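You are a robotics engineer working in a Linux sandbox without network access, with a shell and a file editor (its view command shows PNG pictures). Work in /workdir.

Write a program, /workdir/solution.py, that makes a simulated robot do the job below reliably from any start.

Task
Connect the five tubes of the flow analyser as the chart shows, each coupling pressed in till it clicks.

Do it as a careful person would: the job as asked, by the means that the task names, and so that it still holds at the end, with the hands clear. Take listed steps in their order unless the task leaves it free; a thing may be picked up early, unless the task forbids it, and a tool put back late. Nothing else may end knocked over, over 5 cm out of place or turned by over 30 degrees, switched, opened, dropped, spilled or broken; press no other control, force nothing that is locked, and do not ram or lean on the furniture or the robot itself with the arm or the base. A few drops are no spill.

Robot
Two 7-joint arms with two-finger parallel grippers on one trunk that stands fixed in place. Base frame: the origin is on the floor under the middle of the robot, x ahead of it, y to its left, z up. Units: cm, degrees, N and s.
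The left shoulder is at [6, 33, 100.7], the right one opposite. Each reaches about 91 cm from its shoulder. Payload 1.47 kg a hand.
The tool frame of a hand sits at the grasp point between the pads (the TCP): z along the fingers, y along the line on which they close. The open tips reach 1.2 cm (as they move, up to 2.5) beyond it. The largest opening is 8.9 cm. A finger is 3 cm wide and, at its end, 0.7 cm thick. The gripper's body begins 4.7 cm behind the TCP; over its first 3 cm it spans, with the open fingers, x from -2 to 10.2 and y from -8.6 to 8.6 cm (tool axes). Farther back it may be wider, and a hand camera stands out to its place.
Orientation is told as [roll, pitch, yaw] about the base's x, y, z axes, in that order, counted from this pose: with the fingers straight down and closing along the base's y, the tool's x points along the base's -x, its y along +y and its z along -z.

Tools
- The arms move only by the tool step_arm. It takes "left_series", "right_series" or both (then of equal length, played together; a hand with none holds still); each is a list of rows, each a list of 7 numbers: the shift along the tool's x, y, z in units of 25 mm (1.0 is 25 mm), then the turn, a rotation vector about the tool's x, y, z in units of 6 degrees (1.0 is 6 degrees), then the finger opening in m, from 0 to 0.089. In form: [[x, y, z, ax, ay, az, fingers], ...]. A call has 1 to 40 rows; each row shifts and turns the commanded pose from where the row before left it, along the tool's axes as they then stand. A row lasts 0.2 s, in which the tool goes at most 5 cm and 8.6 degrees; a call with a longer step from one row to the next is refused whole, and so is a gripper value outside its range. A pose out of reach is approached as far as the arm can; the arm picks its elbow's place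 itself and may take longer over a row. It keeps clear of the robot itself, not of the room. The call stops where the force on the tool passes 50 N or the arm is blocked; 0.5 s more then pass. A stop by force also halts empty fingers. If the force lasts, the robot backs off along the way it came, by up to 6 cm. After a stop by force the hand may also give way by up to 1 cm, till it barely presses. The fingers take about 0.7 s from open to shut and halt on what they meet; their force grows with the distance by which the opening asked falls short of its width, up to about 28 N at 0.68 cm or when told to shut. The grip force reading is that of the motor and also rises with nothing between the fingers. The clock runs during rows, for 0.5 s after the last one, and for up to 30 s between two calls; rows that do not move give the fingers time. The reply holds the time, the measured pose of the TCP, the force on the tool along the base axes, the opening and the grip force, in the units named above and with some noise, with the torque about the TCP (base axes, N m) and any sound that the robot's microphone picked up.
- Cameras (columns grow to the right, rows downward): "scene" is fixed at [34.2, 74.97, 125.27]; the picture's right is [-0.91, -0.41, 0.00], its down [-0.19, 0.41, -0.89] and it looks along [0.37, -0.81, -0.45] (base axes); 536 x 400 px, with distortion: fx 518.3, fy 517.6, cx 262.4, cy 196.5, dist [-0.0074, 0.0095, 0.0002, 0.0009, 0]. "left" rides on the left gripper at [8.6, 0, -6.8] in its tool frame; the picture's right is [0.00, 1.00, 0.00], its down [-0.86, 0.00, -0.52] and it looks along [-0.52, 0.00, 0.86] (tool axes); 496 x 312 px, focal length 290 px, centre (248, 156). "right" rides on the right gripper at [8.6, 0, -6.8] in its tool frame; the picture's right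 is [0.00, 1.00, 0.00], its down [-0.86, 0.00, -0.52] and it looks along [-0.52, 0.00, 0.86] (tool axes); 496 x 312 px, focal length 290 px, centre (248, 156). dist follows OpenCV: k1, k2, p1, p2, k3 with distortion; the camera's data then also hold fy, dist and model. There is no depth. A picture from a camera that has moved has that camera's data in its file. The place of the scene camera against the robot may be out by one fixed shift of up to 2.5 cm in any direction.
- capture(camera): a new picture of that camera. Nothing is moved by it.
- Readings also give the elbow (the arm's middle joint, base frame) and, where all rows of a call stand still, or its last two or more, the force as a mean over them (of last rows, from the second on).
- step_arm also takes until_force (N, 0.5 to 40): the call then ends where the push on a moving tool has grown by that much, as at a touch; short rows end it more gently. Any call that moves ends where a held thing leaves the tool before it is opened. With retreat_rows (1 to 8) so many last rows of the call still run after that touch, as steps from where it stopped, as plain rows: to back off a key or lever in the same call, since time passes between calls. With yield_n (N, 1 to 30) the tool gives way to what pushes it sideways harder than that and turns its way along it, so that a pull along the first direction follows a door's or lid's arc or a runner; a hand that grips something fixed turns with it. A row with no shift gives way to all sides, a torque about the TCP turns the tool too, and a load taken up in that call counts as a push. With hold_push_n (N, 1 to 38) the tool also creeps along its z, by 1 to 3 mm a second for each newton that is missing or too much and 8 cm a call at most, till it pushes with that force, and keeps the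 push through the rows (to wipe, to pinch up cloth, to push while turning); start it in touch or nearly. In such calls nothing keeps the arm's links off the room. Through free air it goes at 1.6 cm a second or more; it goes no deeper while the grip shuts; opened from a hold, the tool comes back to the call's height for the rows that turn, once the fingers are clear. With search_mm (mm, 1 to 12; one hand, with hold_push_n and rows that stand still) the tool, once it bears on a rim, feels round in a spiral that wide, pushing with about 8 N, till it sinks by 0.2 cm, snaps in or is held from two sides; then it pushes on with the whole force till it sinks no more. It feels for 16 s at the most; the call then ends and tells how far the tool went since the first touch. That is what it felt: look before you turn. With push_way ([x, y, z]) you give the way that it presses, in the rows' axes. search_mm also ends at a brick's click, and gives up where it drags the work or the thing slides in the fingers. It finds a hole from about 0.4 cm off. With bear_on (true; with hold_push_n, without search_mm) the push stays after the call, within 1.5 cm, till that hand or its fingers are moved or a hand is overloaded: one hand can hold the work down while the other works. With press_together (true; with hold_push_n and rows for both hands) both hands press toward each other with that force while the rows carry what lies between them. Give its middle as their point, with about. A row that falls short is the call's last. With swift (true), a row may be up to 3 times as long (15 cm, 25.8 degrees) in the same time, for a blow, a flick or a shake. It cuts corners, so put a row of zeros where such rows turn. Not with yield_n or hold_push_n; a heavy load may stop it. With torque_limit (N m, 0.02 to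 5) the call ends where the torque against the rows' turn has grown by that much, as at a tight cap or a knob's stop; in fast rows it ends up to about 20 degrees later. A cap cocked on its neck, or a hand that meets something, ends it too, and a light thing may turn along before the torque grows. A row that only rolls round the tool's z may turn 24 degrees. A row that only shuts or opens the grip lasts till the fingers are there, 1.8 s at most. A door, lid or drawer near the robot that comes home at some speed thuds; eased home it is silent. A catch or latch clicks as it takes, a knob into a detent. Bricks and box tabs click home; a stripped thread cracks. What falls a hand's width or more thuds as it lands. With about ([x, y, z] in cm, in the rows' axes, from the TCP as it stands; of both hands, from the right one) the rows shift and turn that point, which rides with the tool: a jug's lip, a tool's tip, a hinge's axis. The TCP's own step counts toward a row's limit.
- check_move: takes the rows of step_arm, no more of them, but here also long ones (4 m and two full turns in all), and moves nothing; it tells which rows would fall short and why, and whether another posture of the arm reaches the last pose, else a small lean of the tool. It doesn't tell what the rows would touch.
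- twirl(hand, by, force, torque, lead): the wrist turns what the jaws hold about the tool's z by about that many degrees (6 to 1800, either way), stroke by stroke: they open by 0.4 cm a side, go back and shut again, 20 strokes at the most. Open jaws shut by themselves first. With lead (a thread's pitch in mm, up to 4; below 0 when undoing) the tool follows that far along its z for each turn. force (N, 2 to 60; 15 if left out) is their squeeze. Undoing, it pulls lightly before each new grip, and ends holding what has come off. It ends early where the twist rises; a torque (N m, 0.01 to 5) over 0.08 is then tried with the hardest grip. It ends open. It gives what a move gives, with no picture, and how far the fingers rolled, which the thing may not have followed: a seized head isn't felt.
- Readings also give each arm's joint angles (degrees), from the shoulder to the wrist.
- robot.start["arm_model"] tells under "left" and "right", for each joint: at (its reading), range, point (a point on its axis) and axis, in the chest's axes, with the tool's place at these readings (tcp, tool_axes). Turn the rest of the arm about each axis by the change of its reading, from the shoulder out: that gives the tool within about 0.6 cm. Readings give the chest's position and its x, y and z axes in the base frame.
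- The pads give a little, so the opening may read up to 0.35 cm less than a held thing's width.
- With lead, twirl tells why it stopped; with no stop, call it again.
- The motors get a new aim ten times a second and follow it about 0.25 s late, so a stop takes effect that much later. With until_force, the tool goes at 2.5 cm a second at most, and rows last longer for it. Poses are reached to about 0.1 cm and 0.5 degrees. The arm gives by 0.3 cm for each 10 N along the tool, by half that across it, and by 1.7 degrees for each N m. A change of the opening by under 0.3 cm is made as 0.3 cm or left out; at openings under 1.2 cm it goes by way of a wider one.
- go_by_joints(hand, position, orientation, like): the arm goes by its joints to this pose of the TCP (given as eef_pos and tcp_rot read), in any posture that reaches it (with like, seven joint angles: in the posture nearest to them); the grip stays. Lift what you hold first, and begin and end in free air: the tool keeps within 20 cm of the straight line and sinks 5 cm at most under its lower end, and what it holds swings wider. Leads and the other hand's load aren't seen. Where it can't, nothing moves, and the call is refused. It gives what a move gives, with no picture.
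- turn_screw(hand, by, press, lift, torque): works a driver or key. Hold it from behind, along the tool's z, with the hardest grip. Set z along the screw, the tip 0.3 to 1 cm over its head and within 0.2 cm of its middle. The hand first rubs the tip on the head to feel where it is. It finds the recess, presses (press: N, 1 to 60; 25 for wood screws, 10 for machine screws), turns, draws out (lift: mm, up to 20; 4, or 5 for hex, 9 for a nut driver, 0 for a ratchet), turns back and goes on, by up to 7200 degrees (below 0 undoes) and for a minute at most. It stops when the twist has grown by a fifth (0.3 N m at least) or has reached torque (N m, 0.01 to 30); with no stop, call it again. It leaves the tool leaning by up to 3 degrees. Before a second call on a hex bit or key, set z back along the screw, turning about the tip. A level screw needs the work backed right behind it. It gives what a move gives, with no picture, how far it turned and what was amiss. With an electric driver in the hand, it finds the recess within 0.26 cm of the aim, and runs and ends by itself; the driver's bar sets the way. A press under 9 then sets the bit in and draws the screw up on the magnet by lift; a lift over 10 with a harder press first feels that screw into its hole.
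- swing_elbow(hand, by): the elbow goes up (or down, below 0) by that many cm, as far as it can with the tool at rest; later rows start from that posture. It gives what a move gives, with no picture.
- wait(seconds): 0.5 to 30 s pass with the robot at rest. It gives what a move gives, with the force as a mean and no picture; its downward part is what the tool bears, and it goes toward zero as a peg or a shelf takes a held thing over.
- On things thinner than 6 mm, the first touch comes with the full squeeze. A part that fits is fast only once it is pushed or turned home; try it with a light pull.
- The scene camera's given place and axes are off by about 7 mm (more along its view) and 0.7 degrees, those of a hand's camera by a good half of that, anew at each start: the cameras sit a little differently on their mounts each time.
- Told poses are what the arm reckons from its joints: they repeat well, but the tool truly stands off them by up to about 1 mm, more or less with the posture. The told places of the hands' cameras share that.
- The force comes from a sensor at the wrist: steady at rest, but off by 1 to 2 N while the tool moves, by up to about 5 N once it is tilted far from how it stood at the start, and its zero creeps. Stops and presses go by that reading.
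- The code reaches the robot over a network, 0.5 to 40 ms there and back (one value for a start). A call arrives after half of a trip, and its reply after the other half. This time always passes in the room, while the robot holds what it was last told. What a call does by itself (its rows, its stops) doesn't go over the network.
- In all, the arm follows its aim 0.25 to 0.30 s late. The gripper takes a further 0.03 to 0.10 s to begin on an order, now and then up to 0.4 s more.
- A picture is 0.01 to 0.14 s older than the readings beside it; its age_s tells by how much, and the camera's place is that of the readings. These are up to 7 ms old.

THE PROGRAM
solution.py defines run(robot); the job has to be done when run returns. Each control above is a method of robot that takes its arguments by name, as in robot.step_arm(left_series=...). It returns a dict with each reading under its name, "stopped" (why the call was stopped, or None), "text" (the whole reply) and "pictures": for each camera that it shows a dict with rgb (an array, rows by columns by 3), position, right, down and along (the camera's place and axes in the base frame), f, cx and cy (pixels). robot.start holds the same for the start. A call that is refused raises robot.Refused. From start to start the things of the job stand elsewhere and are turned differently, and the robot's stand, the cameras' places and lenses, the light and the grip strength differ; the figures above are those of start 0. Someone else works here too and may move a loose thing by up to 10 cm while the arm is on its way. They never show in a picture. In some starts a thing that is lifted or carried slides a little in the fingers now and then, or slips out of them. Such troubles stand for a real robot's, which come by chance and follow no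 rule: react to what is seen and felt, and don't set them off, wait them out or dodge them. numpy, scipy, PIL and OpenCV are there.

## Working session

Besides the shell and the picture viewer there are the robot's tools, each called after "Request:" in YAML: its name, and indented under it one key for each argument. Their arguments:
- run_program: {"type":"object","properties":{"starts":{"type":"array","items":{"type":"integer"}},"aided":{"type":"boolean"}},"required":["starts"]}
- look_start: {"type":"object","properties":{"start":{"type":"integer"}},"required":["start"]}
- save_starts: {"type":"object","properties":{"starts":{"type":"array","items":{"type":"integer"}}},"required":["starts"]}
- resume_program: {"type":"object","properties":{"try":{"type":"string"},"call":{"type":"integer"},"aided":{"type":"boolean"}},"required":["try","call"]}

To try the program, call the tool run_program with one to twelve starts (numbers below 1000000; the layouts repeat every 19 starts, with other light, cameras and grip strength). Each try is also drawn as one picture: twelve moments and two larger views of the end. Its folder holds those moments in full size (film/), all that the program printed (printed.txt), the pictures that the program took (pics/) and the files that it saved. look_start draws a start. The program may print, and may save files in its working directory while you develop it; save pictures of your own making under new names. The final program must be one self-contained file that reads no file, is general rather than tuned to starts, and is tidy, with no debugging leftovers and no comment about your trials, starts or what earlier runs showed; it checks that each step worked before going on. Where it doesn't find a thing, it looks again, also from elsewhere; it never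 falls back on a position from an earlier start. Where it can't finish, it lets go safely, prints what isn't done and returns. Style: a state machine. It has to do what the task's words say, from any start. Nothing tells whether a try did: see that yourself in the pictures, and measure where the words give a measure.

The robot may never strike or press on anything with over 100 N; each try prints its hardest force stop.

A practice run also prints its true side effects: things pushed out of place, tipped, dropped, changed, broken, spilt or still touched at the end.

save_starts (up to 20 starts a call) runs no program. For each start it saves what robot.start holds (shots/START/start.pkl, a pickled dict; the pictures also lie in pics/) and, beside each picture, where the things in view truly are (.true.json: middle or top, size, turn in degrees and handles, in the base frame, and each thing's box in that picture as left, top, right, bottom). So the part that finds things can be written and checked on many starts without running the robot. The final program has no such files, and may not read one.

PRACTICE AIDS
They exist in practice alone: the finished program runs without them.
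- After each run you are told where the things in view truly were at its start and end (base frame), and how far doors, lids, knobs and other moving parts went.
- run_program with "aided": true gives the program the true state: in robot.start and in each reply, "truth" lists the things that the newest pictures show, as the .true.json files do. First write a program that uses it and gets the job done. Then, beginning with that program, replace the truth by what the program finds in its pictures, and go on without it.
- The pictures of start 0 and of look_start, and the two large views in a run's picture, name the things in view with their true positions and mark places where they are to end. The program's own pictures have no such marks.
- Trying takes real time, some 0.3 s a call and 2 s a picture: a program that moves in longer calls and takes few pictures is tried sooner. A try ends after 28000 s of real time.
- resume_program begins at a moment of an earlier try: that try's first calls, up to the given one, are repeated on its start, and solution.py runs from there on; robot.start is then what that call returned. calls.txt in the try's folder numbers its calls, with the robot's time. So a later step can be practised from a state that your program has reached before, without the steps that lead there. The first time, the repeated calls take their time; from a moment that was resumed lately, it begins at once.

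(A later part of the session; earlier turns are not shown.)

```bash
cd /workdir && cat src/50_tubes.py src/55_couplings.py
```

```text
# ---------------------------------------------------------------- tubes

def votes(view, colour, points, room):
    """For each point: up to 1 if the view shows the colour's middle line there, -1 if it shows none, 0 if it can't."""
    _, middle, covered = view.ridges(colour)
    pixels, _ = view.project(points)
    shown = view.shows(pixels)
    vote = np.zeros(shown.shape)
    vote[shown] = 2 * view.sample(middle, pixels[shown]) - 1
    against = vote < 0
    excused = view.sample(covered, pixels[against]) > 0.3
    for name in ("case", "left rail", "right rail", "pump", "heater and cell"):
        excused |= room.hides(name, view.eye, points[against])
    vote[against] *= np.where(excused, 0.05, 1)
    return vote


def triangulate(views, colour, room, low, high):
    """Points between two levels at which the views agree on this colour, how thick it is there, and how sure."""
    found = [np.zeros((0, 5))]
    for view in views:
        pixels = np.argwhere(view.masks[colour] & (view.ridges(colour)[1] > 0.88))[:, ::-1]
        _, depth = view.project(view.on_level(pixels, low))
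        _, keep = np.unique(np.round(pixels * depth[:, None] / view.focal / 0.25), axis=0, return_index=True)
        pixels = pixels[keep]
        if not len(pixels):
            continue
        levels = np.arange(low, min(high, view.eye[2] - 5), 0.14)
        points = view.on_level(pixels[:, None], levels)
        score = -0.02 * (levels - low) - 3.0 * (room.distances(points, ["case", "left rail", "right rail"]).min(-1) < -0.1)
        for other in views:
            if norm(other.eye - view.eye) > 3:
                score += votes(other, colour, points, room)
        best = score.argmax(axis=1)
        points, score = points[np.arange(len(best)), best], score.max(axis=1)
        points, score = points[score > 0.5], score[score > 0.5]
        radii = []
        for other in views:
            at, depth = other.project(points)
            radius = (other.sample(other.ridges(colour)[0], at) - 0.5) * depth / other.focal
            radii.append(np.where(other.shows(at) & (radius > 0), radius, 0))
        found.append(np.column_stack([points, np.sort(radii, axis=0)[-2], score]))
    found = np.vstack(found)
    found = found[room.distances(found[:, :3], ["chart"])[:, 0] > 0.9]
    return found[:, :3], found[:, 3], found[:, 4]


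def groups(points, link):
    """A label for each point, the same for points that steps no longer than link join."""
    return connected_components(sparse.csr_matrix(norm(points[:, None] - points) < link), directed=False)[1]


class Tube:
    """One tube as some views show it: points along it, points of its couplings, and how they hang together."""

    def __init__(self, views, colour, room, low, high):
        self.colour = colour
        points, radii, score = triangulate(views, colour, room, low, high)
        sure = score > min(1.2, 0.7 * (len(views) - 1) - 0.1)
        points, thick = points[sure], radii[sure] > 0.5
        self.bodies = [body for body in self.clusters(self.thinned(points[thick]), 0.8) if len(body) >= 4][:2]
        self.body_points = np.vstack([np.zeros((0, 3)), *self.bodies])
        points = self.thinned(points)
        if self.bodies and len(points):
            points = points[cKDTree(self.body_points).query(points)[0] > 0.95]
        self.points = np.vstack([np.zeros((0, 3)), *(part for part in self.clusters(points, 0.8) if len(part) >= 4)])
        self.apart = norm(self.points[:, None] - self.points)
        self.along = self.apart
        if len(self.points):
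            bridges = minimum_spanning_tree(self.apart).toarray()
            self.along = dijkstra(np.maximum(bridges * (bridges < 6), self.apart * (self.apart < 0.75)), directed=False)

    @staticmethod
    def thinned(points):
        """The points that aren't strays, each drawn to the middle of its neighbours, about 0.3 cm apart."""
        near = norm(points[:, None] - points) < 0.5
        count = near.sum(axis=1)
        points = ((near @ points) / np.maximum(count, 1)[:, None])[count >= 3]
        return points[np.unique(np.round(points / 0.3), axis=0, return_index=True)[1]]

    @staticmethod
    def clusters(points, link):
        if not len(points):
            return []
        labels = groups(points, link)
        return sorted((points[labels == k] for k in set(labels)), key=len, reverse=True)

    def root(self, body):
        """The index of the point at which the tube leaves this coupling."""
        near = self.apart < 1.3
        lopsided = norm(near @ self.points / near.sum(axis=1)[:, None] - self.points)
        return np.argmin(np.abs(norm(self.points - body.mean(axis=0)) - SPIGOT_REACH) - 3 * lopsided)

    def tangent(self, index):
        """The tube's direction at this point, and how far it strays from a straight line there."""
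        near = self.points[self.apart[index] < 1.4]
        if len(near) < 6:
            return UP, np.inf
        _, spread, axes = np.linalg.svd(near - near.mean(axis=0), full_matrices=False)
        return axes[0], norm(spread[1:]) / np.sqrt(len(near))

    def balls(self):
        return np.vstack([np.insert(self.points, 3, TUBE_RADIUS, axis=1), np.insert(self.body_points, 3, 0.6, axis=1)])

    def farthest(self, index):
        """The point that lies farthest along the tube from this one."""
        return self.points[np.argmax(np.where(np.isfinite(self.along[index]), self.along[index], self.apart[index]))]

    def passes(self, port):
        """Whether the tube lies on this port or close by it."""
        return (segment_distance(self.balls()[:, :3], port, port + 3 * UP) < 1.6).any()

    def covers(self, other):
        """The places at which this tube lies on the other one."""
        mine, theirs = self.balls()[:, :3], other.balls()[:, :3]
        offset = mine[:, None] - theirs
        close = norm(offset[..., :2]) < 0.6
        crossing = np.flatnonzero(close.any(axis=1))
        if not len(crossing):
            return []
        labels = groups(mine[crossing], 1.2)
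        places = [crossing[labels == k] for k in set(labels)]
        return [mine[at].mean(axis=0) for at in places if np.median(offset[at][close[at]][:, 2]) > 0]


class Pinch:
    """A way to take a tube between the finger tips."""

    OPENING = 1.7

    def __init__(self, tube, index, point, pose, cost, from_end, toward_end):
        self.tube, self.index, self.point, self.pose, self.cost, self.from_end = tube, index, point, pose, cost, from_end
        self.in_tool = (point - pose[0]) @ pose[1]
        self.near_side = 1.0 if toward_end @ pose[1][:, 0] > 0 else -1.0

    @property
    def shallow(self):
        """Whether the finger tips only just reach past the tube, so that they have to feel for the ground."""
        return self.in_tool[2] > FINGER_TIP - 0.5

    def offset(self, view):
        """How far to the side of its known place the view shows the tube, or None if it doesn't show it there."""
        shifts = np.linspace(-1.2, 1.2, 49)
        near = self.tube.points[self.tube.apart[self.index] < 2]
        pixels, _ = view.project(near + shifts[:, None, None] * self.pose[1][:, 1])
        score = view.sample(view.ridges(self.tube.colour)[1], pixels).mean(axis=1) - 0.1 * np.abs(shifts)
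        return shifts[score.argmax()] * self.pose[1][:, 1] if score.max() > 0.4 else None


def pinch_frames(tangent):
    """Tool frames whose fingers close across this tangent, and a cost for each."""
    level = unit(tangent * [1, 1, 0])
    slope = np.arctan2(tangent[2], norm(tangent[:2]))
    frames, costs = [], []
    for side, yaw, pitch, roll in itertools.product((1, -1), (0, -0.45, 0.45), (0, -0.25, 0.25, -0.55, 0.55),
                                                    (0, -0.16, 0.16, -0.45, 0.45)):
        frames.append((side, yaw, pitch, roll))
        costs.append(2.5 * abs(yaw) + 1.5 * abs(roll) + 0.8 * abs(pitch) + 1.5 * (pitch + side * slope) ** 2)
    side, yaw, pitch, roll = np.array(frames).T
    upright = frame_from(-UP, heading(bearing(level) + yaw) * side[:, None])
    return upright @ rotation(np.outer(roll, [1, 0, 0])) @ rotation(np.outer(pitch, [0, 1, 0])), np.array(costs)


def pinches(tube, clutter, room):
    """The pinches on this tube that the hand has room for, the best first: near an end, and with nothing else in them.

    clutter holds the points and radii of all other loose things.
    """
    roots = [tube.root(body) for body in tube.bodies]
    from_end = tube.along[roots].min(axis=0) + 0.3 if roots else np.full(len(tube.points), 12.0)
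    balls = hand_balls(Pinch.OPENING)
    found, taken = [], []
    for index in np.argsort(np.abs(from_end - 5.5)):
        tangent, stray = tube.tangent(index)
        if from_end[index] < 3.5 or stray > 0.3 or abs(tangent[2]) > 0.85 or (tube.apart[index, taken] < 0.9).any():
            continue
        taken.append(index)
        point = tube.points[index].copy()
        above_ground = room.distances(point, GROUNDS).min()
        flat = above_ground < 0.45 and room.distances(point - 0.5 * UP, GROUNDS).min() < 0
        if flat:
            point[2] += TUBE_RADIUS - above_ground
        frames, cost = pinch_frames(tangent)
        depths = np.array([0.9, 0.7, 0.55, 0.4, 0.28, 0.17])
        lowest = -np.sign(np.round(frames[:, 2, 0], 2))[:, None] * frames[:, :, 0] * (above_ground < 1)
        pos = point - 1.1 * lowest[:, None] + (depths[:, None] - FINGER_TIP) * frames[:, None, :, 2]
        gaps = room.gaps(place_balls(balls, pos, frames[:, None]), balls[:, 3])
        fits = (gaps > [-0.12 if name == "table" or flat and name in GROUNDS else 0.3 for name in room.boxes]).all(axis=2)
        deepest = fits.argmax(axis=1)
        pos, gaps = pos[np.arange(len(pos)), deepest], gaps[np.arange(len(pos)), deepest]

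        own = np.vstack([np.insert(tube.points[tube.along[index] > 2.6], 3, TUBE_RADIUS, axis=1),
                         np.insert(tube.body_points, 3, BODY_RADIUS, axis=1), clutter])
        own = own[norm(own[:, :3] - point) < 9]
        local = np.einsum("fpi,fij->fpj", own[:, :3] - pos[:, None], frames)
        outer = Pinch.OPENING / 2 + np.interp(local[..., 2], [-2, 1.3, 1.4], [2.4, 1.3, 0.65])
        outside = np.max([np.abs(local[..., 0]) - 1.5, np.abs(local[..., 1]) - outer, local[..., 2] - FINGER_TIP], axis=0)
        crowding = (outside - own[:, 3]).min(axis=1, initial=1.0)

        cost += 8 * np.maximum(0, 0.5 - crowding) + 4 * stray + np.interp(depths[deepest], [0.17, 0.28, 0.9], [2, 0.7, 0])
        cost += 2 * np.maximum(0, 1 - np.delete(gaps, list(room.boxes).index("table"), axis=1).min(axis=1))
        cost += np.interp(from_end[index], [3.5, 4.8, 6.5, 10, 15, 30], [1.5, 0, 0, 1.5, 3, 2])
        behind = tube.points[np.argmin(np.where(tube.apart[index] < 1.5, from_end, np.inf))] - tube.points[index]
        found += [Pinch(tube, index, point, (pos[k], frames[k]), cost[k], from_end[index], behind)
                  for k in np.flatnonzero(fits.any(axis=1) & (crowding > -0.5))]
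    return sorted(found, key=lambda pinch: pinch.cost)



# ---------------------------------------------------------------- couplings
# A coupling's pose is the middle of its body and a frame: z the way its pin points, x the way its spigot does.

GOOD_FIT = 0.72


def outline(middle, axis, eye):
    """Points on the outline of a coupling's body as the eye sees it, and a weight for each."""
    along = ((eye - middle) * axis).sum(-1, keepdims=True)
    across = eye - middle - along * axis
    edge = np.arccos(np.minimum(1, BODY_RADIUS / (norm(across) + 1e-9)))[..., None]
    arc, ones = np.linspace(-0.9, 0.9, 10), np.ones(10)
    flank = np.minimum(1, edge / 0.8) * ones
    angles, levels, weights = [], [], []
    for end in (-1, 1):
        facing = end * along > BODY_HALF
        angles += [np.where(facing, np.pi + arc * (np.pi - edge), arc * edge), end * edge * ones]
        levels += [end * ones, arc]
        weights += [np.where(facing, 1, flank), flank]
    angles, levels, weights = (np.concatenate(part, axis=-1) for part in (angles, levels, weights))
    first, axis = unit(across)[..., None, :], axis[..., None, :]
    rim = np.cos(angles)[..., None] * first + np.sin(angles)[..., None] * np.cross(axis, first)
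    return middle[..., None, :] + BODY_HALF * levels[:, None] * axis + BODY_RADIUS * rim, weights


def misfits(view, colour, middle, axis, slack=0.0):
    """How many pixels the points of the body's outline lie outside the colour's edge, and a weight for each."""
    points, weights = outline(middle, axis, view.eye)
    pixels = view.project(points)[0] + slack
    return view.sample(view.edges(colour), pixels), weights * view.shows(pixels) * (1 - view.sample(view.fingers, pixels))


def fit_body(views, colour, guess, spread):
    """The pose near the guess whose outline fits the views, and the share of the outline that fits in each.

    spread tells how far off the guess may be: along its x, y and z, and round its x and y.
    """
    spread = np.concatenate([spread, np.full(2 * len(views) - 2, 1.5)])

    def pose(x):
        return guess[0] + guess[1] @ x[:3], guess[1] @ rotation([x[3], x[4], 0])

    def measure(x):
        middle, frame = pose(x)
        slacks = np.append(x[5:], [0, 0]).reshape(-1, 2)
        return np.array([misfits(v, colour, middle, frame[:, 2], s) for v, s in zip(views, slacks)]).swapaxes(0, 1)

    def errors(x, weights, scale):
        off = measure(x)[0] / scale
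        return np.concatenate([(0.7 * weights * np.sign(off) * np.sqrt(np.log1p(off ** 2))).ravel(), x / spread])

    x = np.zeros(len(spread))
    for scale in (2.5, 1.0):
        x = least_squares(errors, x, args=(measure(x)[1], scale), x_scale=spread, max_nfev=15, ftol=1e-3).x
    off, weights = measure(x)
    whole = np.array([outline(pose(x)[0], pose(x)[1][:, 2], view.eye)[1].sum() for view in views])
    return pose(x), (weights * (np.abs(off) < 1.3)).sum(axis=1) / np.maximum(weights.sum(axis=1), 0.7 * whole)


def meets_body(eye, rays, middle, axis, margin=0.0):
    """How far each unit ray from the eye goes till it meets the body (infinite if it misses), and whether it meets a face."""
    start = eye - middle
    height, climb = (start * axis).sum(-1), (rays * axis).sum(-1) + 1e-9
    a, b = 1 - climb ** 2 + 1e-9, (start * rays).sum(-1) - height * climb
    spread = b ** 2 - a * ((start ** 2).sum(-1) - height ** 2 - (BODY_RADIUS + margin) ** 2)
    root, half = np.sqrt(np.maximum(spread, 0)), (BODY_HALF + margin) / np.abs(climb)
    wall, face = (-b - root) / a, -height / climb - half
    enters, leaves = np.maximum(wall, face), np.minimum((root - b) / a, half - height / climb)
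    return np.where((spread > 0) & (enters < leaves), enters, np.inf), face > wall


def stub_evidence(view, colour, coupling, roots, ways, pale, coloured=()):
    """How well the view shows stubs that stick out of the body from these roots: pale at some distances, coloured at others."""
    middle, axis = coupling[0], coupling[1][:, 2]
    tint = view.tint(colour)
    typical = np.median(view.sample(tint, view.project(middle + np.linspace(-1.2, 1.2, 9)[:, None] * axis)[0]))
    points = roots[:, None] + ways[:, None] * np.array([*pale, *coloured])[:, None]
    rays, distance = unit(points - view.eye), norm(points - view.eye)
    across = unit(np.cross(rays, ways[:, None]))[..., None, :] * np.array([-0.52, -0.15, 0, 0.15, 0.52])[:, None]
    pixels = view.project(points[..., None, :] + across)[0]
    hue, grey = np.minimum(1, view.sample(tint, pixels) / max(typical, 0.2)), view.sample(view.grey, pixels)
    inner, outer = (meets_body(view.eye, rays, middle, axis, margin)[0] for margin in (-0.08, 0.1))
    shown = view.shows(pixels[..., 2, :]) * (1 - view.sample(view.fingers, pixels[..., 2, :]))
    in_front, clear = np.isfinite(inner) & (inner > distance), np.isinf(outer)
    hole = np.interp(hue[..., ::4].max(axis=-1) - hue[..., 1:4].min(axis=-1), [0.1, 0.5], [-0.7, 2])
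    contrast = np.abs(grey[..., 1:4, None] - grey[..., None, ::4]).min(axis=-1).max(axis=-1) / grey.mean(axis=-1)
    stub = np.interp(contrast, [0.03, 0.2], [-0.6, 0.8]) - 1.2 * np.clip(2 * hue[..., 2] - 0.8, 0, 1)
    tube = np.interp(hue[..., 1:4].max(axis=-1), [0.25, 0.65], [-1.3, 1.3])
    evidence = shown * np.where(np.arange(points.shape[1]) < len(pale), in_front * hole + clear * stub, clear * tube)
    return evidence.sum(axis=1) / len(pale)


def oriented(views, colour, coupling):
    """The coupling's pose, turned so that its pin and its spigot are where the views show them; and how sure that is."""
    turns = about(UP, np.linspace(-np.pi, np.pi, 72, endpoint=False))
    frames = coupling[1] @ np.concatenate([turns, about(X, np.pi) @ turns])
    pins, ways = frames[:, :, 2], frames[:, :, 0]
    score = 0.3 * ways[:, 2]
    for view in views:
        seen, (share,) = fit_body([view], colour, coupling, [0.15, 0.15, 0.15, 0.01, 0.01])
        pin = stub_evidence(view, colour, seen, seen[0] + BODY_HALF * pins, pins, (0.15, 0.4, 0.65, 0.9))
        spigot = stub_evidence(view, colour, seen, seen[0] - SPIGOT_OFFSET * pins, ways, (0.87, 1.03, 1.2), (1.5, 1.7))
        score += np.interp(share, [0.2, 0.6], [0, 1]) * (pin + spigot)
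    score = ndimage.uniform_filter1d(score.reshape(2, -1), 3, mode="wrap").ravel()
    best = frames[score.argmax()]
    rivals = (pins @ best[:, 2] < 0) | (ways @ best[:, 0] < 0.75)
    return (coupling[0], best), score.max() - score[rivals].max()


def find_couplings(views, colour, low, high):
    """The couplings of this colour that the views show between two corners, each with the number of views that fit it."""
    grid = np.stack(np.meshgrid(*(np.arange(a, b, 0.35) for a, b in zip(low, high))), axis=-1).reshape(-1, 3)
    depths = []
    for view in views:
        pixels, distance = view.project(grid)
        inside = -view.sample(view.edges(colour), pixels) * distance / view.focal
        shown = view.shows(pixels) & (view.sample(view.fingers, pixels) < 0.5)
        depths.append(np.clip(inside, -0.3, 0.6) * (shown & (inside < 1.2)))
    solid = (np.array(depths) > 0.4).sum(axis=0) >= 2
    grid, score = grid[solid], np.sum(depths, axis=0)[solid]
    rise = np.linspace(0, 0.997, 150)[:, None]
    axes = np.repeat(np.sqrt(1 - rise ** 2) * heading(2.4 * np.arange(150)) - rise * UP, 5, axis=0)
    shifts = axes * np.tile(np.linspace(-1, 1, 5), 150)[:, None]
    found = []
    for _ in range(3):
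        if not len(grid):
            break
        near = norm(grid - grid[score.argmax()]) < 2.8
        middles = grid[near & (score > 0.7 * score.max())].mean(axis=0) + shifts
        grid, score = grid[~near], score[~near]
        tried = [misfits(v, colour, middles, axes) for v in views]
        cost = sum((weights * (np.minimum(np.abs(off), 6) - 3)).sum(axis=1) for off, weights in tried)
        fits = []
        while len(fits) < 3 and not any(np.min(shares) > GOOD_FIT for _, shares in fits):
            best = cost.argmin()
            cost[np.abs(axes @ axes[best]) > 0.88] = np.inf
            fits.append(fit_body(views, colour, (middles[best], frame_from(axes[best], UP)), [1, 1, 1, 0.5, 0.5]))
        coupling, shares = max(fits, key=lambda fit: fit[1].sum())
        if np.sum(shares > GOOD_FIT) >= 2:
            found.append((*oriented(views, colour, coupling), np.sum(shares > GOOD_FIT)))
    return found


def shows_coupling(views, colour, place):
    """Whether two or more of the views show something of this colour and as thick as a coupling at this place."""
    depths = [-v.sample(v.edges(colour), pixels) * distance / v.focal * v.shows(pixels)
              for v in views for pixels, distance in [v.project(place[None])]]
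    return np.sum(np.array(depths) > 0.35) >= 2


def grip_pose(coupling, slant, turn):
    """The tool pose that holds a coupling by its top end, with its spigot in the gap between the fingers.

    The fingers slant from its axis toward the side of the hand's camera; turn is 0 where the spigot is on that side too.
    """
    middle, frame = coupling
    fingers = frame @ about(UP, turn) @ about(Y, slant)
    tips = middle + (1 - np.abs(np.sin(slant)))[..., None] * frame[..., 2]
    return tips - apply(fingers, FINGER_TIP * UP - np.multiply.outer(np.clip(2 * slant, -0.5, 0.5), X)), fingers


def upright(port, height, ways):
    """The poses of a coupling with its pin's tip this high over the port and its spigot heading these ways."""
    return np.tile(port + (height + TIP_OFFSET) * UP, (len(ways), 1)), frame_from(-UP, heading(ways))


class Load:
    """A coupling in a hand, with its pose in the tool frame."""

    def __init__(self, hand, colour, tool, coupling):
        self.hand, self.colour = hand, colour
        self.middle = (coupling[0] - tool[0]) @ tool[1] * [1, 0, 1]
        self.frame = frame_from(coupling[1][:, 2] @ tool[1] * [1, 0, 1], coupling[1][:, 0] @ tool[1])

    def coupling(self, tool):
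        return tool[0] + tool[1] @ self.middle, tool[1] @ self.frame

    def tool(self, coupling):
        frame = coupling[1] @ self.frame.T
        return coupling[0] - apply(frame, self.middle), frame

    def measure(self, view, random, least):
        """Tells how far the body has slid, by a view of this hand's camera; and corrects the pose if that is this much."""
        eye, count = (view.eye - view.tool[0]) @ view.tool[1], 3000
        sights = (self.middle - eye) @ about(Y, np.linspace(-0.27, 0.27, 120))
        rays = unit(sights[:, None] + np.outer([-0.6, -0.48, -0.36, 0.36, 0.48, 0.6], Y)).reshape(-1, 3)
        tint = view.sample(view.tint(self.colour), view.project(view.eye + rays @ view.tool[1].T)[0])
        coloured = np.interp(tint / max(0.3, np.percentile(tint, 90)), [0.25, 0.5], [0, 1])
        slides = random.normal(0, 1, (count, 3)) * random.choice([0.15, 0.3, 0.5], (count, 1))
        frames = about(Y, 0.25 * slides[:, 1]) @ self.frame
        middles = self.middle + slides * [1, 0, 1] + 0.8 * (frames[:, :, 2] - self.frame[:, 2])
        distance, face = meets_body(eye, rays, middles[:, None], frames[:, None, :, 2])
        score = (np.isfinite(distance) * (coloured - np.where(face, 0.5, 1.2) * (1 - coloured))).sum(axis=1)
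        weights = np.exp((score - score.max()) / 5)
        slide = weights @ middles / weights.sum() - self.middle
        if norm(slide) > least:
            self.middle, self.frame = self.middle + slide, frame_from(weights @ frames[:, :, 2], self.frame[:, 0])
        return norm(slide)

    def hold(self):
        """The tube as it hangs from this coupling."""
        return Hold(self.hand, self.colour, self.middle, [(self.frame[:, 0], TUBE_LENGTH + SPIGOT_REACH)], self)


class Hold:
    """A tube that hangs from a hand, which pinches it or holds one of its couplings, the load.

    Each free end is taken for a stiff arm on a springy joint just outside the fingers, which its coupling's weight bends.
    """

    STIFF_LENGTH = 6.0

    def __init__(self, hand, colour, point, ends, load=None):
        """point is where the tube is held, and ends has the way and the length of each free end, in the tool frame."""
        self.hand, self.colour, self.point, self.ends, self.load = hand, colour, point, ends, load

    @property
    def longest(self):
        return max(length for _, length in self.ends)

    def place(self, tool):
        return tool[0] + apply(tool[1], self.point)

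    @staticmethod
    def stub(length):
        return np.interp(length, [4, 14], [2.0, 3.5])

    def joint(self, tool, end):
        way, length = end
        return self.place(tool) + self.stub(length) * apply(tool[1], way)

    def hanging(self, tool, end):
        """About where this end's coupling hangs."""
        way, length = end
        reach = 0.85 * (length + SPIGOT_REACH - self.stub(length))
        return self.joint(tool, end) + reach * unit(apply(tool[1], way) - (reach / self.STIFF_LENGTH) ** 2 * UP)

    def strands(self, tool):
        """Points along the free ends."""
        return np.concatenate([np.linspace(self.joint(tool, end), self.hanging(tool, end), 10, axis=-2) for end in self.ends], axis=-2)

    def swung(self, coupling, start, goals):
        """Where the first end's coupling comes to hang as the hand goes from start to each goal."""
        end, turn = self.ends[0], goals[1] @ start[1].T
        arm = coupling[0] - self.joint(start, end)
        droop, way = (norm(arm) / self.STIFF_LENGTH) ** 2, unit(arm)
        stretch = droop * -way[2] + np.sqrt(max(0, 1 - droop ** 2 * (1 - way[2] ** 2)))
        trust = np.interp(droop, [0.8, 2.5], [1, 0])
        unloaded = unit(trust * unit(stretch * way + droop * UP) + (1 - trust) * start[1] @ end[0])
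        before, after = unit(unloaded - droop * UP), unit(turn @ unloaded - droop * UP)
        turn = tipping(turn @ unloaded, after) @ turn @ tipping(before, unloaded)
        return self.joint(goals, end) + turn @ arm, turn @ coupling[1]
```

```bash
cd /workdir && sed -n 1,340p src/60_job.py
```

```text
# ---------------------------------------------------------------- the job

class Job:
    """The state machine. Each state is a method that does one step, checks it, and gives the next state."""

    # Eyes and targets on the analyser's left side, measured from the middle of its ports.
    SURVEY = [((2, 10, 39), (5, 18, -5)), ((14, 20, 34), (9, 22, -5)),
              ((8, 36, 34), (7, 25, -5)), ((-7, 27, 35), (1, 23, -5))]
    CLOSE_LOOK = (2, 4, 27), (0, 3, 0)
    CHART_LOOK = (5, 5, 33), (26, 3, 1)
    STAND_OFF, HOVER, CLEAR_HEIGHT, TETHER = 13.0, 4.0, 10.0, 21.0
    WIDE_GAPE, NARROW_GAPE = 4.2, 2.3
    GUARD, HARD_TAKE, MOST_SETBACKS = 7.0, 15.0, 16

    def __init__(self, robot):
        self.rig = Rig(robot)
        self.random = self.rig.random
        self.analyser = self.chart = self.hold = self.load = None
        self.seated, self.tubes, self.tried_spots = {}, {}, []
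        self.views, self.grips, self.rounds = [], [], 0
        self.coupling = self.far_end = None
        self.spare_end = False
        self.setbacks = 0

    def run(self):
        state = self.find_analyser
        while state:
            try:
                state = state()
            except Setback as setback:
                print(f"Setback: {setback}.")
                self.setbacks += 1
                state = self.recover

    # ---- what is known

    def port(self, number):
        return self.analyser.to_base(PORTS[number])

    def open_ports(self, colour):
        return [number for number in self.chart[colour] if number not in self.seated]

    def port_of(self, colour, hand):
        """The number of that port of this colour which is on the hand's side."""
        return max(self.chart[colour], key=lambda number: SIDE[hand] * PORTS[number, 1])

    def seated_middle(self, number):
        return self.port(number) + (TIP_OFFSET - SEATED_DEPTH) * UP

    def note_seated(self, number, colour):
        self.seated[number] = colour
        self.rig.room.put(f"port {number}", (-0.7, -0.7, -BODY_HALF), (0.7, 0.7, BODY_HALF), self.seated_middle(number))

    def note_open(self, number):
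        del self.seated[number], self.rig.room.boxes[f"port {number}"]

    def note_loose_things(self):
        """Tells the rig of the plugged tubes' loops and of the tube that a hand has."""
        balls = [np.zeros((0, 4))]
        balls += [np.insert(tube.points[::4], 3, 0.5, axis=1) for c, tube in self.tubes.items() if not self.open_ports(c)]
        self.rig.loops = np.vstack(balls)
        if self.hold:
            tool = self.rig.pose(self.hold.hand)
            plugged = [self.seated_middle(n) for n in self.chart[self.hold.colour] if n in self.seated]
            for end in self.hold.ends:
                known = [self.coupling[0]] if self.coupling and end is self.hold.ends[0] else plugged
                bottom, radius = (known[0], 2.5) if known else (self.hold.hanging(tool, end), 4.0)
                balls.append(string_of_balls(self.hold.joint(tool, end), bottom, radius))
        self.rig.loose = np.vstack(balls)

    def look(self, hand, eye, target, scatter=3.0):
        """A view by this hand from a place on its own side of the analyser, or None."""
        eye, target = self.analyser.to_base(np.array([eye, target]) * [1, SIDE[hand], 1])
        self.rig.shut(hand)
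        view = self.rig.look_from(hand, eye, target, scatter)
        if view is None:
            self.rig.park(OTHER[hand])
            view = self.rig.look_from(hand, eye, target, 2 * scatter)
        return view

    # ---- states: looking

    def find_analyser(self):
        rig = self.rig
        rig.room.put("table", (45, -100, 0), (200, 100, 88))
        rig.fingers("left", 0)
        for y in (10, 0, 20, -8, 28):
            view = rig.look_from("left", np.array([63.0, y, 119]), np.array([67.0, y - 10, 78]))
            self.analyser = view and find_analyser(view)
            if self.analyser:
                self.analyser.furnish(rig.room)
                put_chart(rig.room, self.analyser.to_base((23, 0, 7.5)), self.analyser.turn)
                self.views = [view]
                return self.calibrate
        print("Not done: the analyser can't be found, so no tube is connected.")
        return None

    def calibrate(self):
        for hand in HANDS[::-1]:
            self.views += filter(None, [self.look(hand, *self.CLOSE_LOOK), self.look(hand, *self.SURVEY[0])])
        self.analyser.calibrate(self.views)
        self.analyser.furnish(self.rig.room)
        return self.read_chart

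    def read_chart(self):
        readings = []
        for attempt in range(8):
            view = self.look(HANDS[attempt % 2], *self.CHART_LOOK, scatter=2.0 + attempt)
            readings += filter(None, [view and read_chart(view)])
            if len(readings) > 1 and readings[-1][0] == readings[-2][0]:
                self.chart, middle, turn = readings[-1]
                put_chart(self.rig.room, middle, turn)
                return self.survey
        print("Not done: the chart can't be read, so no tube is connected.")
        return None

    def survey(self):
        """Looks over the whole table: traces the tubes, and sees whether the plugged couplings are still in."""
        views = [view for hand in HANDS for place in self.SURVEY if (view := self.look(hand, *place))]
        if self.views:
            self.analyser.calibrate(self.views + views)
            self.analyser.furnish(self.rig.room)
            self.views = []
        for number, colour in list(self.seated.items()):
            if not shows_coupling(views, colour, self.port(number) + 2.2 * UP):
                self.note_open(number)
        if len(self.seated) == len(PORTS):
            return self.finish
        level = self.analyser.middle[2]
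        self.tubes = {c: Tube(views, c, self.rig.room, level + TABLE_LEVEL + 0.1, level + 13) for c in COLOURS}
        self.note_loose_things()
        return self.unplug if any(len(self.open_ports(colour)) == 1 for colour in COLOURS) else self.pinch

    # ---- states: picking a tube up

    def burden(self, tube):
        """A cost for doing this tube now: high if others are in its way, low if it is in theirs."""
        cost = 0.0
        for other in self.tubes.values():
            if other is not tube and self.open_ports(other.colour):
                cost += 4 * min(2, len(other.covers(tube)))
                cost += 12 * any(other.passes(self.port(number)) for number in self.chart[tube.colour])
        u, v, w = self.analyser.to_local(tube.points).T
        return cost - 6 * min(1, np.mean((u > -3) & (np.abs(v) < 21)) * 4)

    def pinch_options(self, tube):
        """The pinches on this tube that an arm can make: cost, hand, posture at the stand-off, pinch."""
        rig = self.rig
        clutter = np.vstack([other.balls() for other in self.tubes.values() if other is not tube])
        found = pinches(tube, clutter, rig.room)[:500]
        if not found:
            return []
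        poses = tuple(np.array(part) for part in zip(*(pinch.pose for pinch in found)))
        costs = np.array([p.cost + 3 * sum(norm(p.point - spot) < 1.5 for spot in self.tried_spots) for p in found])
        options = []
        for hand in HANDS:
            arm = rig.arms[hand]
            q, index = arm.postures(*poses)
            if not len(q):
                continue
            back, made = arm.follow(q, backed(pick(poses, index), self.STAND_OFF), 2)
            gap = np.minimum(rig.link_gap(hand, q), rig.room_gaps(hand, back[:, -1], Pinch.OPENING).min(axis=1))
            cost = costs[index] + 4 * np.maximum(arm.strain(q), arm.strain(back[:, -1])) + np.maximum(0, 4 - gap)
            best = [i for i in np.argsort(cost) if made[i] and gap[i] > 2 and Arm.plain(back[i, -1])][:4]
            options += [(cost[i], hand, back[i, -1], found[index[i]]) for i in best]
        return options

    def pinch(self):
        """Takes the next tube between the finger tips of one hand."""
        rig, options = self.rig, []
        tubes = [(self.burden(t), t) for c, t in self.tubes.items() if self.open_ports(c) and len(t.points) > 10]
        for burden, tube in sorted(tubes, key=lambda pair: pair[0]):
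            if not options or burden + 1 < min(option[0] for option in options):
                options += [(burden + cost, *rest) for cost, *rest in self.pinch_options(tube)]
        for _, hand, posture, pinch in sorted(options, key=lambda option: option[0])[:6]:
            rig.park(OTHER[hand])
            rig.fingers(hand, Pinch.OPENING)
            if rig.travel(hand, posture):
                break
        else:
            raise Setback("no loose tube is seen where a hand can take it")
        self.tried_spots.append(pinch.point)
        try:
            self.close_on(hand, pinch)
        except Setback:
            rig.fingers(hand, Pinch.OPENING)
            rig.withdraw(hand, 8)
            raise
        near = min(pinch.from_end, TUBE_LENGTH - 5)
        ends = [(pinch.near_side * X, near), (-pinch.near_side * X, TUBE_LENGTH - near)]
        self.hold = Hold(hand, pinch.tube.colour, pinch.in_tool, sorted(ends, key=lambda end: end[1]))
        self.far_end, self.spare_end = pinch.tube.farthest(pinch.index), True
        return self.lift

    def close_on(self, hand, pinch):
        rig, colour = self.rig, pinch.tube.colour
        if not rig.glide({hand: backed(pinch.pose, 6)}):
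            raise Setback(f"the {hand} hand doesn't get over the {colour} tube")
        offset = pinch.offset(rig.look(hand))
        if offset is None:
            raise Setback(f"the {colour} tube is no longer where it was seen")
        pose = pinch.pose[0] + offset, pinch.pose[1]
        if not rig.glide({hand: backed(pose, 1.0)}, step=0.6, until_force=4):
            raise Setback(f"the {hand} hand met something over the {colour} tube")
        if not rig.glide({hand: backed(pose, -0.35 * pinch.shallow)}, step=0.15, until_force=2.5):
            rig.glide({hand: backed(rig.pose(hand), 0.05)})
        rig.fingers(hand, 0)
        if not 0.15 < rig.width(hand) < 0.5:
            raise Setback(f"the {hand} hand closed on nothing, or on more than the {colour} tube")

    def unplug(self):
        """Takes a tube that has only one end plugged by that end, and draws it out to begin anew."""
        rig = self.rig
        number, colour = next((n, c) for n, c in self.seated.items() if self.open_ports(c))
        hand, middle = "left" if PORTS[number, 1] > 0 else "right", self.seated_middle(number)
        rig.park(OTHER[hand])
        views = []
        for _ in range(3):
            views += filter(None, [rig.look_round(hand, middle, 20, views)])
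        (_, frame), _ = oriented(views, colour, (middle, frame_from(-UP, X)))
        slants, turns = self.random.uniform(-0.45, 1.0, 120), np.pi * self.random.integers(2, size=120)
        grips = grip_pose(upright(self.port(number), -SEATED_DEPTH, np.full(120, bearing(frame[:, 0]))), slants, turns)
        self.note_open(number)
        q, index = rig.arms[hand].postures(*grips)
        back, made = rig.arms[hand].follow(q, backed(pick(grips, index), self.STAND_OFF), 2)
        cost = np.where(made & Arm.plain(back[:, -1]), self.seat_cost(hand, q) + np.abs(slants[index] - 0.4), np.inf)
        self.note_seated(number, colour)
        rig.fingers(hand, self.NARROW_GAPE + 0.4)
        choice = next((index[i] for i in np.argsort(cost)[:5] if cost[i] < np.inf and rig.travel(hand, back[i, -1])), None)
        if choice is None:
            raise Setback(f"the {hand} hand has no way to the coupling in port {number + 1}")
        pos, frame = pick(grips, choice)
        rig.glide({hand: backed((pos, frame), 6)}, until_force=self.GUARD)
        if rig.glide({hand: (pos + self.analyser.offset(rig.look(hand)), frame)}, step=0.6, until_force=4):
            rig.fingers(hand, 0)
        if not 1.3 < rig.width(hand) < 1.65:
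            rig.fingers(hand, self.NARROW_GAPE + 0.4)
            rig.withdraw(hand, 10)
            raise Setback(f"the {hand} hand doesn't get hold of the coupling in port {number + 1}")
        pos, frame = rig.pose(hand)
        self.hold = Load(hand, colour, (pos, frame), (middle, frame @ about(Y, -slants[choice]) @ about(UP, turns[choice]))).hold()
        self.note_open(number)
        rig.glide({hand: (pos + 2.5 * UP, frame)}, step=0.3, until_force=30)
        self.far_end, self.spare_end = middle, False
        return self.lift

    # ---- states: letting a tube hang

    def holding_poses(self, hold, places, most_tilt=1.0):
        """Poses of the holding hand, rolled and leaning at random, that hold the tube at these places; and their rolls."""
        count, arm, (_, frame) = len(places), self.rig.arms[hold.hand], self.rig.pose(hold.hand)
        tilt = self.random.uniform(0, most_tilt, (count, 1))
        fingers = np.sin(tilt) * heading(bearing(places - arm.shoulder) + self.random.normal(0, 0.5, count)) - np.cos(tilt) * UP
        rolls = arm.roll_sense * (self.random.uniform(arm.low[6], arm.high[6], count) - self.rig.joints(hold.hand)[0, 6])
        frames = tipping(frame[:, 2], fingers) @ frame @ about(UP, rolls)
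        return (places - apply(frames, hold.point), frames), rolls

    def exchange_places(self, hold, count):
        """Places, drawn at random, from which the tube may hang between the arms."""
        height = 0.85 * hold.longest + self.CLEAR_HEIGHT
        return self.analyser.to_base(self.random.uniform((-11, -22, height - 6), (5, 22, height + 10), (count, 3)))

    def exposure(self, hold, tools, first=None):
        """A cost for holding the tube at these poses: low if its ends hang over the table, clear of the plugged tubes,
        and near the port of the free hand. first tells where the first end's coupling hangs, if that is known.
        """
        places = [hold.hanging(tools, end) for end in hold.ends]
        u, v, w = np.moveaxis(self.analyser.to_local(np.array(places if first is None else [first, *places[1:]])), -1, 0)
        aim = 0.6 * PORTS[self.port_of(hold.colour, OTHER[hold.hand]), 1]
        cost = 0.05 * np.abs(u + 3) + 0.4 * np.maximum(0, np.abs(u + 3) - 4) + 0.5 * np.maximum(0, self.CLEAR_HEIGHT - w)
        return cost.sum(axis=0) + 0.06 * np.abs(v[0] - aim)

    def check_hold(self):
        if self.rig.width(self.hold.hand) < (1.2 if self.hold.load else 0.12):
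            raise Setback(f"the {self.hold.colour} tube slipped out of the {self.hold.hand} hand")

    def move_hold(self, goal, roll):
        hand = self.hold.hand
        arrived = self.rig.glide({hand: goal}, {hand: roll}, until_force=self.GUARD)
        self.check_hold()
        if not arrived:
            raise Setback(f"the {self.hold.colour} tube, or the arm that holds it, was held back")

    def lift(self):
        """Peels the tube off what it lies on."""
        rig, hold = self.rig, self.hold
        self.move_hold(backed(rig.pose(hold.hand), 4), 0.0)
        peak = 0.5 * (hold.place(rig.pose(hold.hand)) + self.far_end)
        peak[2] = self.analyser.middle[2] + 0.85 * hold.longest + self.CLEAR_HEIGHT
        shifts = self.random.normal(0, 1, (600, 3)) * self.random.uniform(0, 12, (600, 1)) * [1, 1, 0.5]
        poses, rolls = self.holding_poses(hold, peak + shifts)
        _, cost = rig.glides(hold.hand, poses, rolls, count=10)
        cost += 0.3 * norm(shifts) + 0.6 * np.maximum(0, -shifts[:, 2]) + np.abs(rolls)
        cost += 0.5 * np.maximum(0, -7 - self.analyser.to_local(peak + shifts)[:, 0])
        if cost.min() == np.inf:
            raise Setback(f"the {hold.hand} hand can't lift the {hold.colour} tube")
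        self.move_hold(pick(poses, cost.argmin()), rolls[cost.argmin()])
        return self.dangle

    def dangling(self, hold, alone=True):
        """A move that lets the tube hang well between the arms: its postures, its goal and its roll. None if there is none."""
        poses, rolls = self.holding_poses(hold, self.exchange_places(hold, 4000), 1.15)
        rough = self.exposure(hold, poses) + 0.3 * np.abs(rolls) + poses[1][:, 2, 2]
        rough += 0.8 * apply(poses[1], hold.ends[0][0])[:, 2] * bool(hold.load)
        best = np.argsort(rough + self.rig.arms[hold.hand].awkwardness(*poses))[:500]
        way, cost = self.rig.glides(hold.hand, pick(poses, best), rolls[best], count=10, alone=alone)
        cost += rough[best] + 0.4 * np.abs(way[:, -1, 6])
        choice = best[cost.argmin()]
        return (way[cost.argmin()], pick(poses, choice), rolls[choice]) if cost.min() < np.inf else None

    def dangle(self):
        """Brings the tube, hanging, to where both hands can work on it."""
        plan = self.dangling(self.hold)
        if plan is None:
            raise Setback(f"the {self.hold.hand} hand can't bring the {self.hold.colour} tube over the analyser")
        self.move_hold(*plan[1:])
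        self.coupling, self.rounds = None, 0
        return self.inspect

    # ---- states: taking a hanging coupling

    def inspect(self):
        """Both hands look at the hanging coupling that is to be taken next."""
        rig, hold, hand = self.rig, self.hold, OTHER[self.hold.hand]
        self.note_loose_things()
        rig.shut(hand)
        tool, fresh = rig.pose(hold.hand), self.coupling is None
        guess = target = hold.hanging(tool, hold.ends[0]) if fresh else self.coupling[0]
        self.views = []
        for attempt, rise in enumerate((0, 0, 7, 7, -7, -7)):
            self.views += filter(None, [rig.look_round(hand, target, 25 if fresh else 21, self.views)])
            if attempt == 0:
                continue
            if attempt == 1:
                self.views.insert(0, rig.look(hold.hand))
            found = find_couplings(self.views, hold.colour, guess - 10, guess + [10, 10, 12])
            found = [f for f in found if norm(f[0][0] - hold.place(tool)) > 2]
            if found:
```

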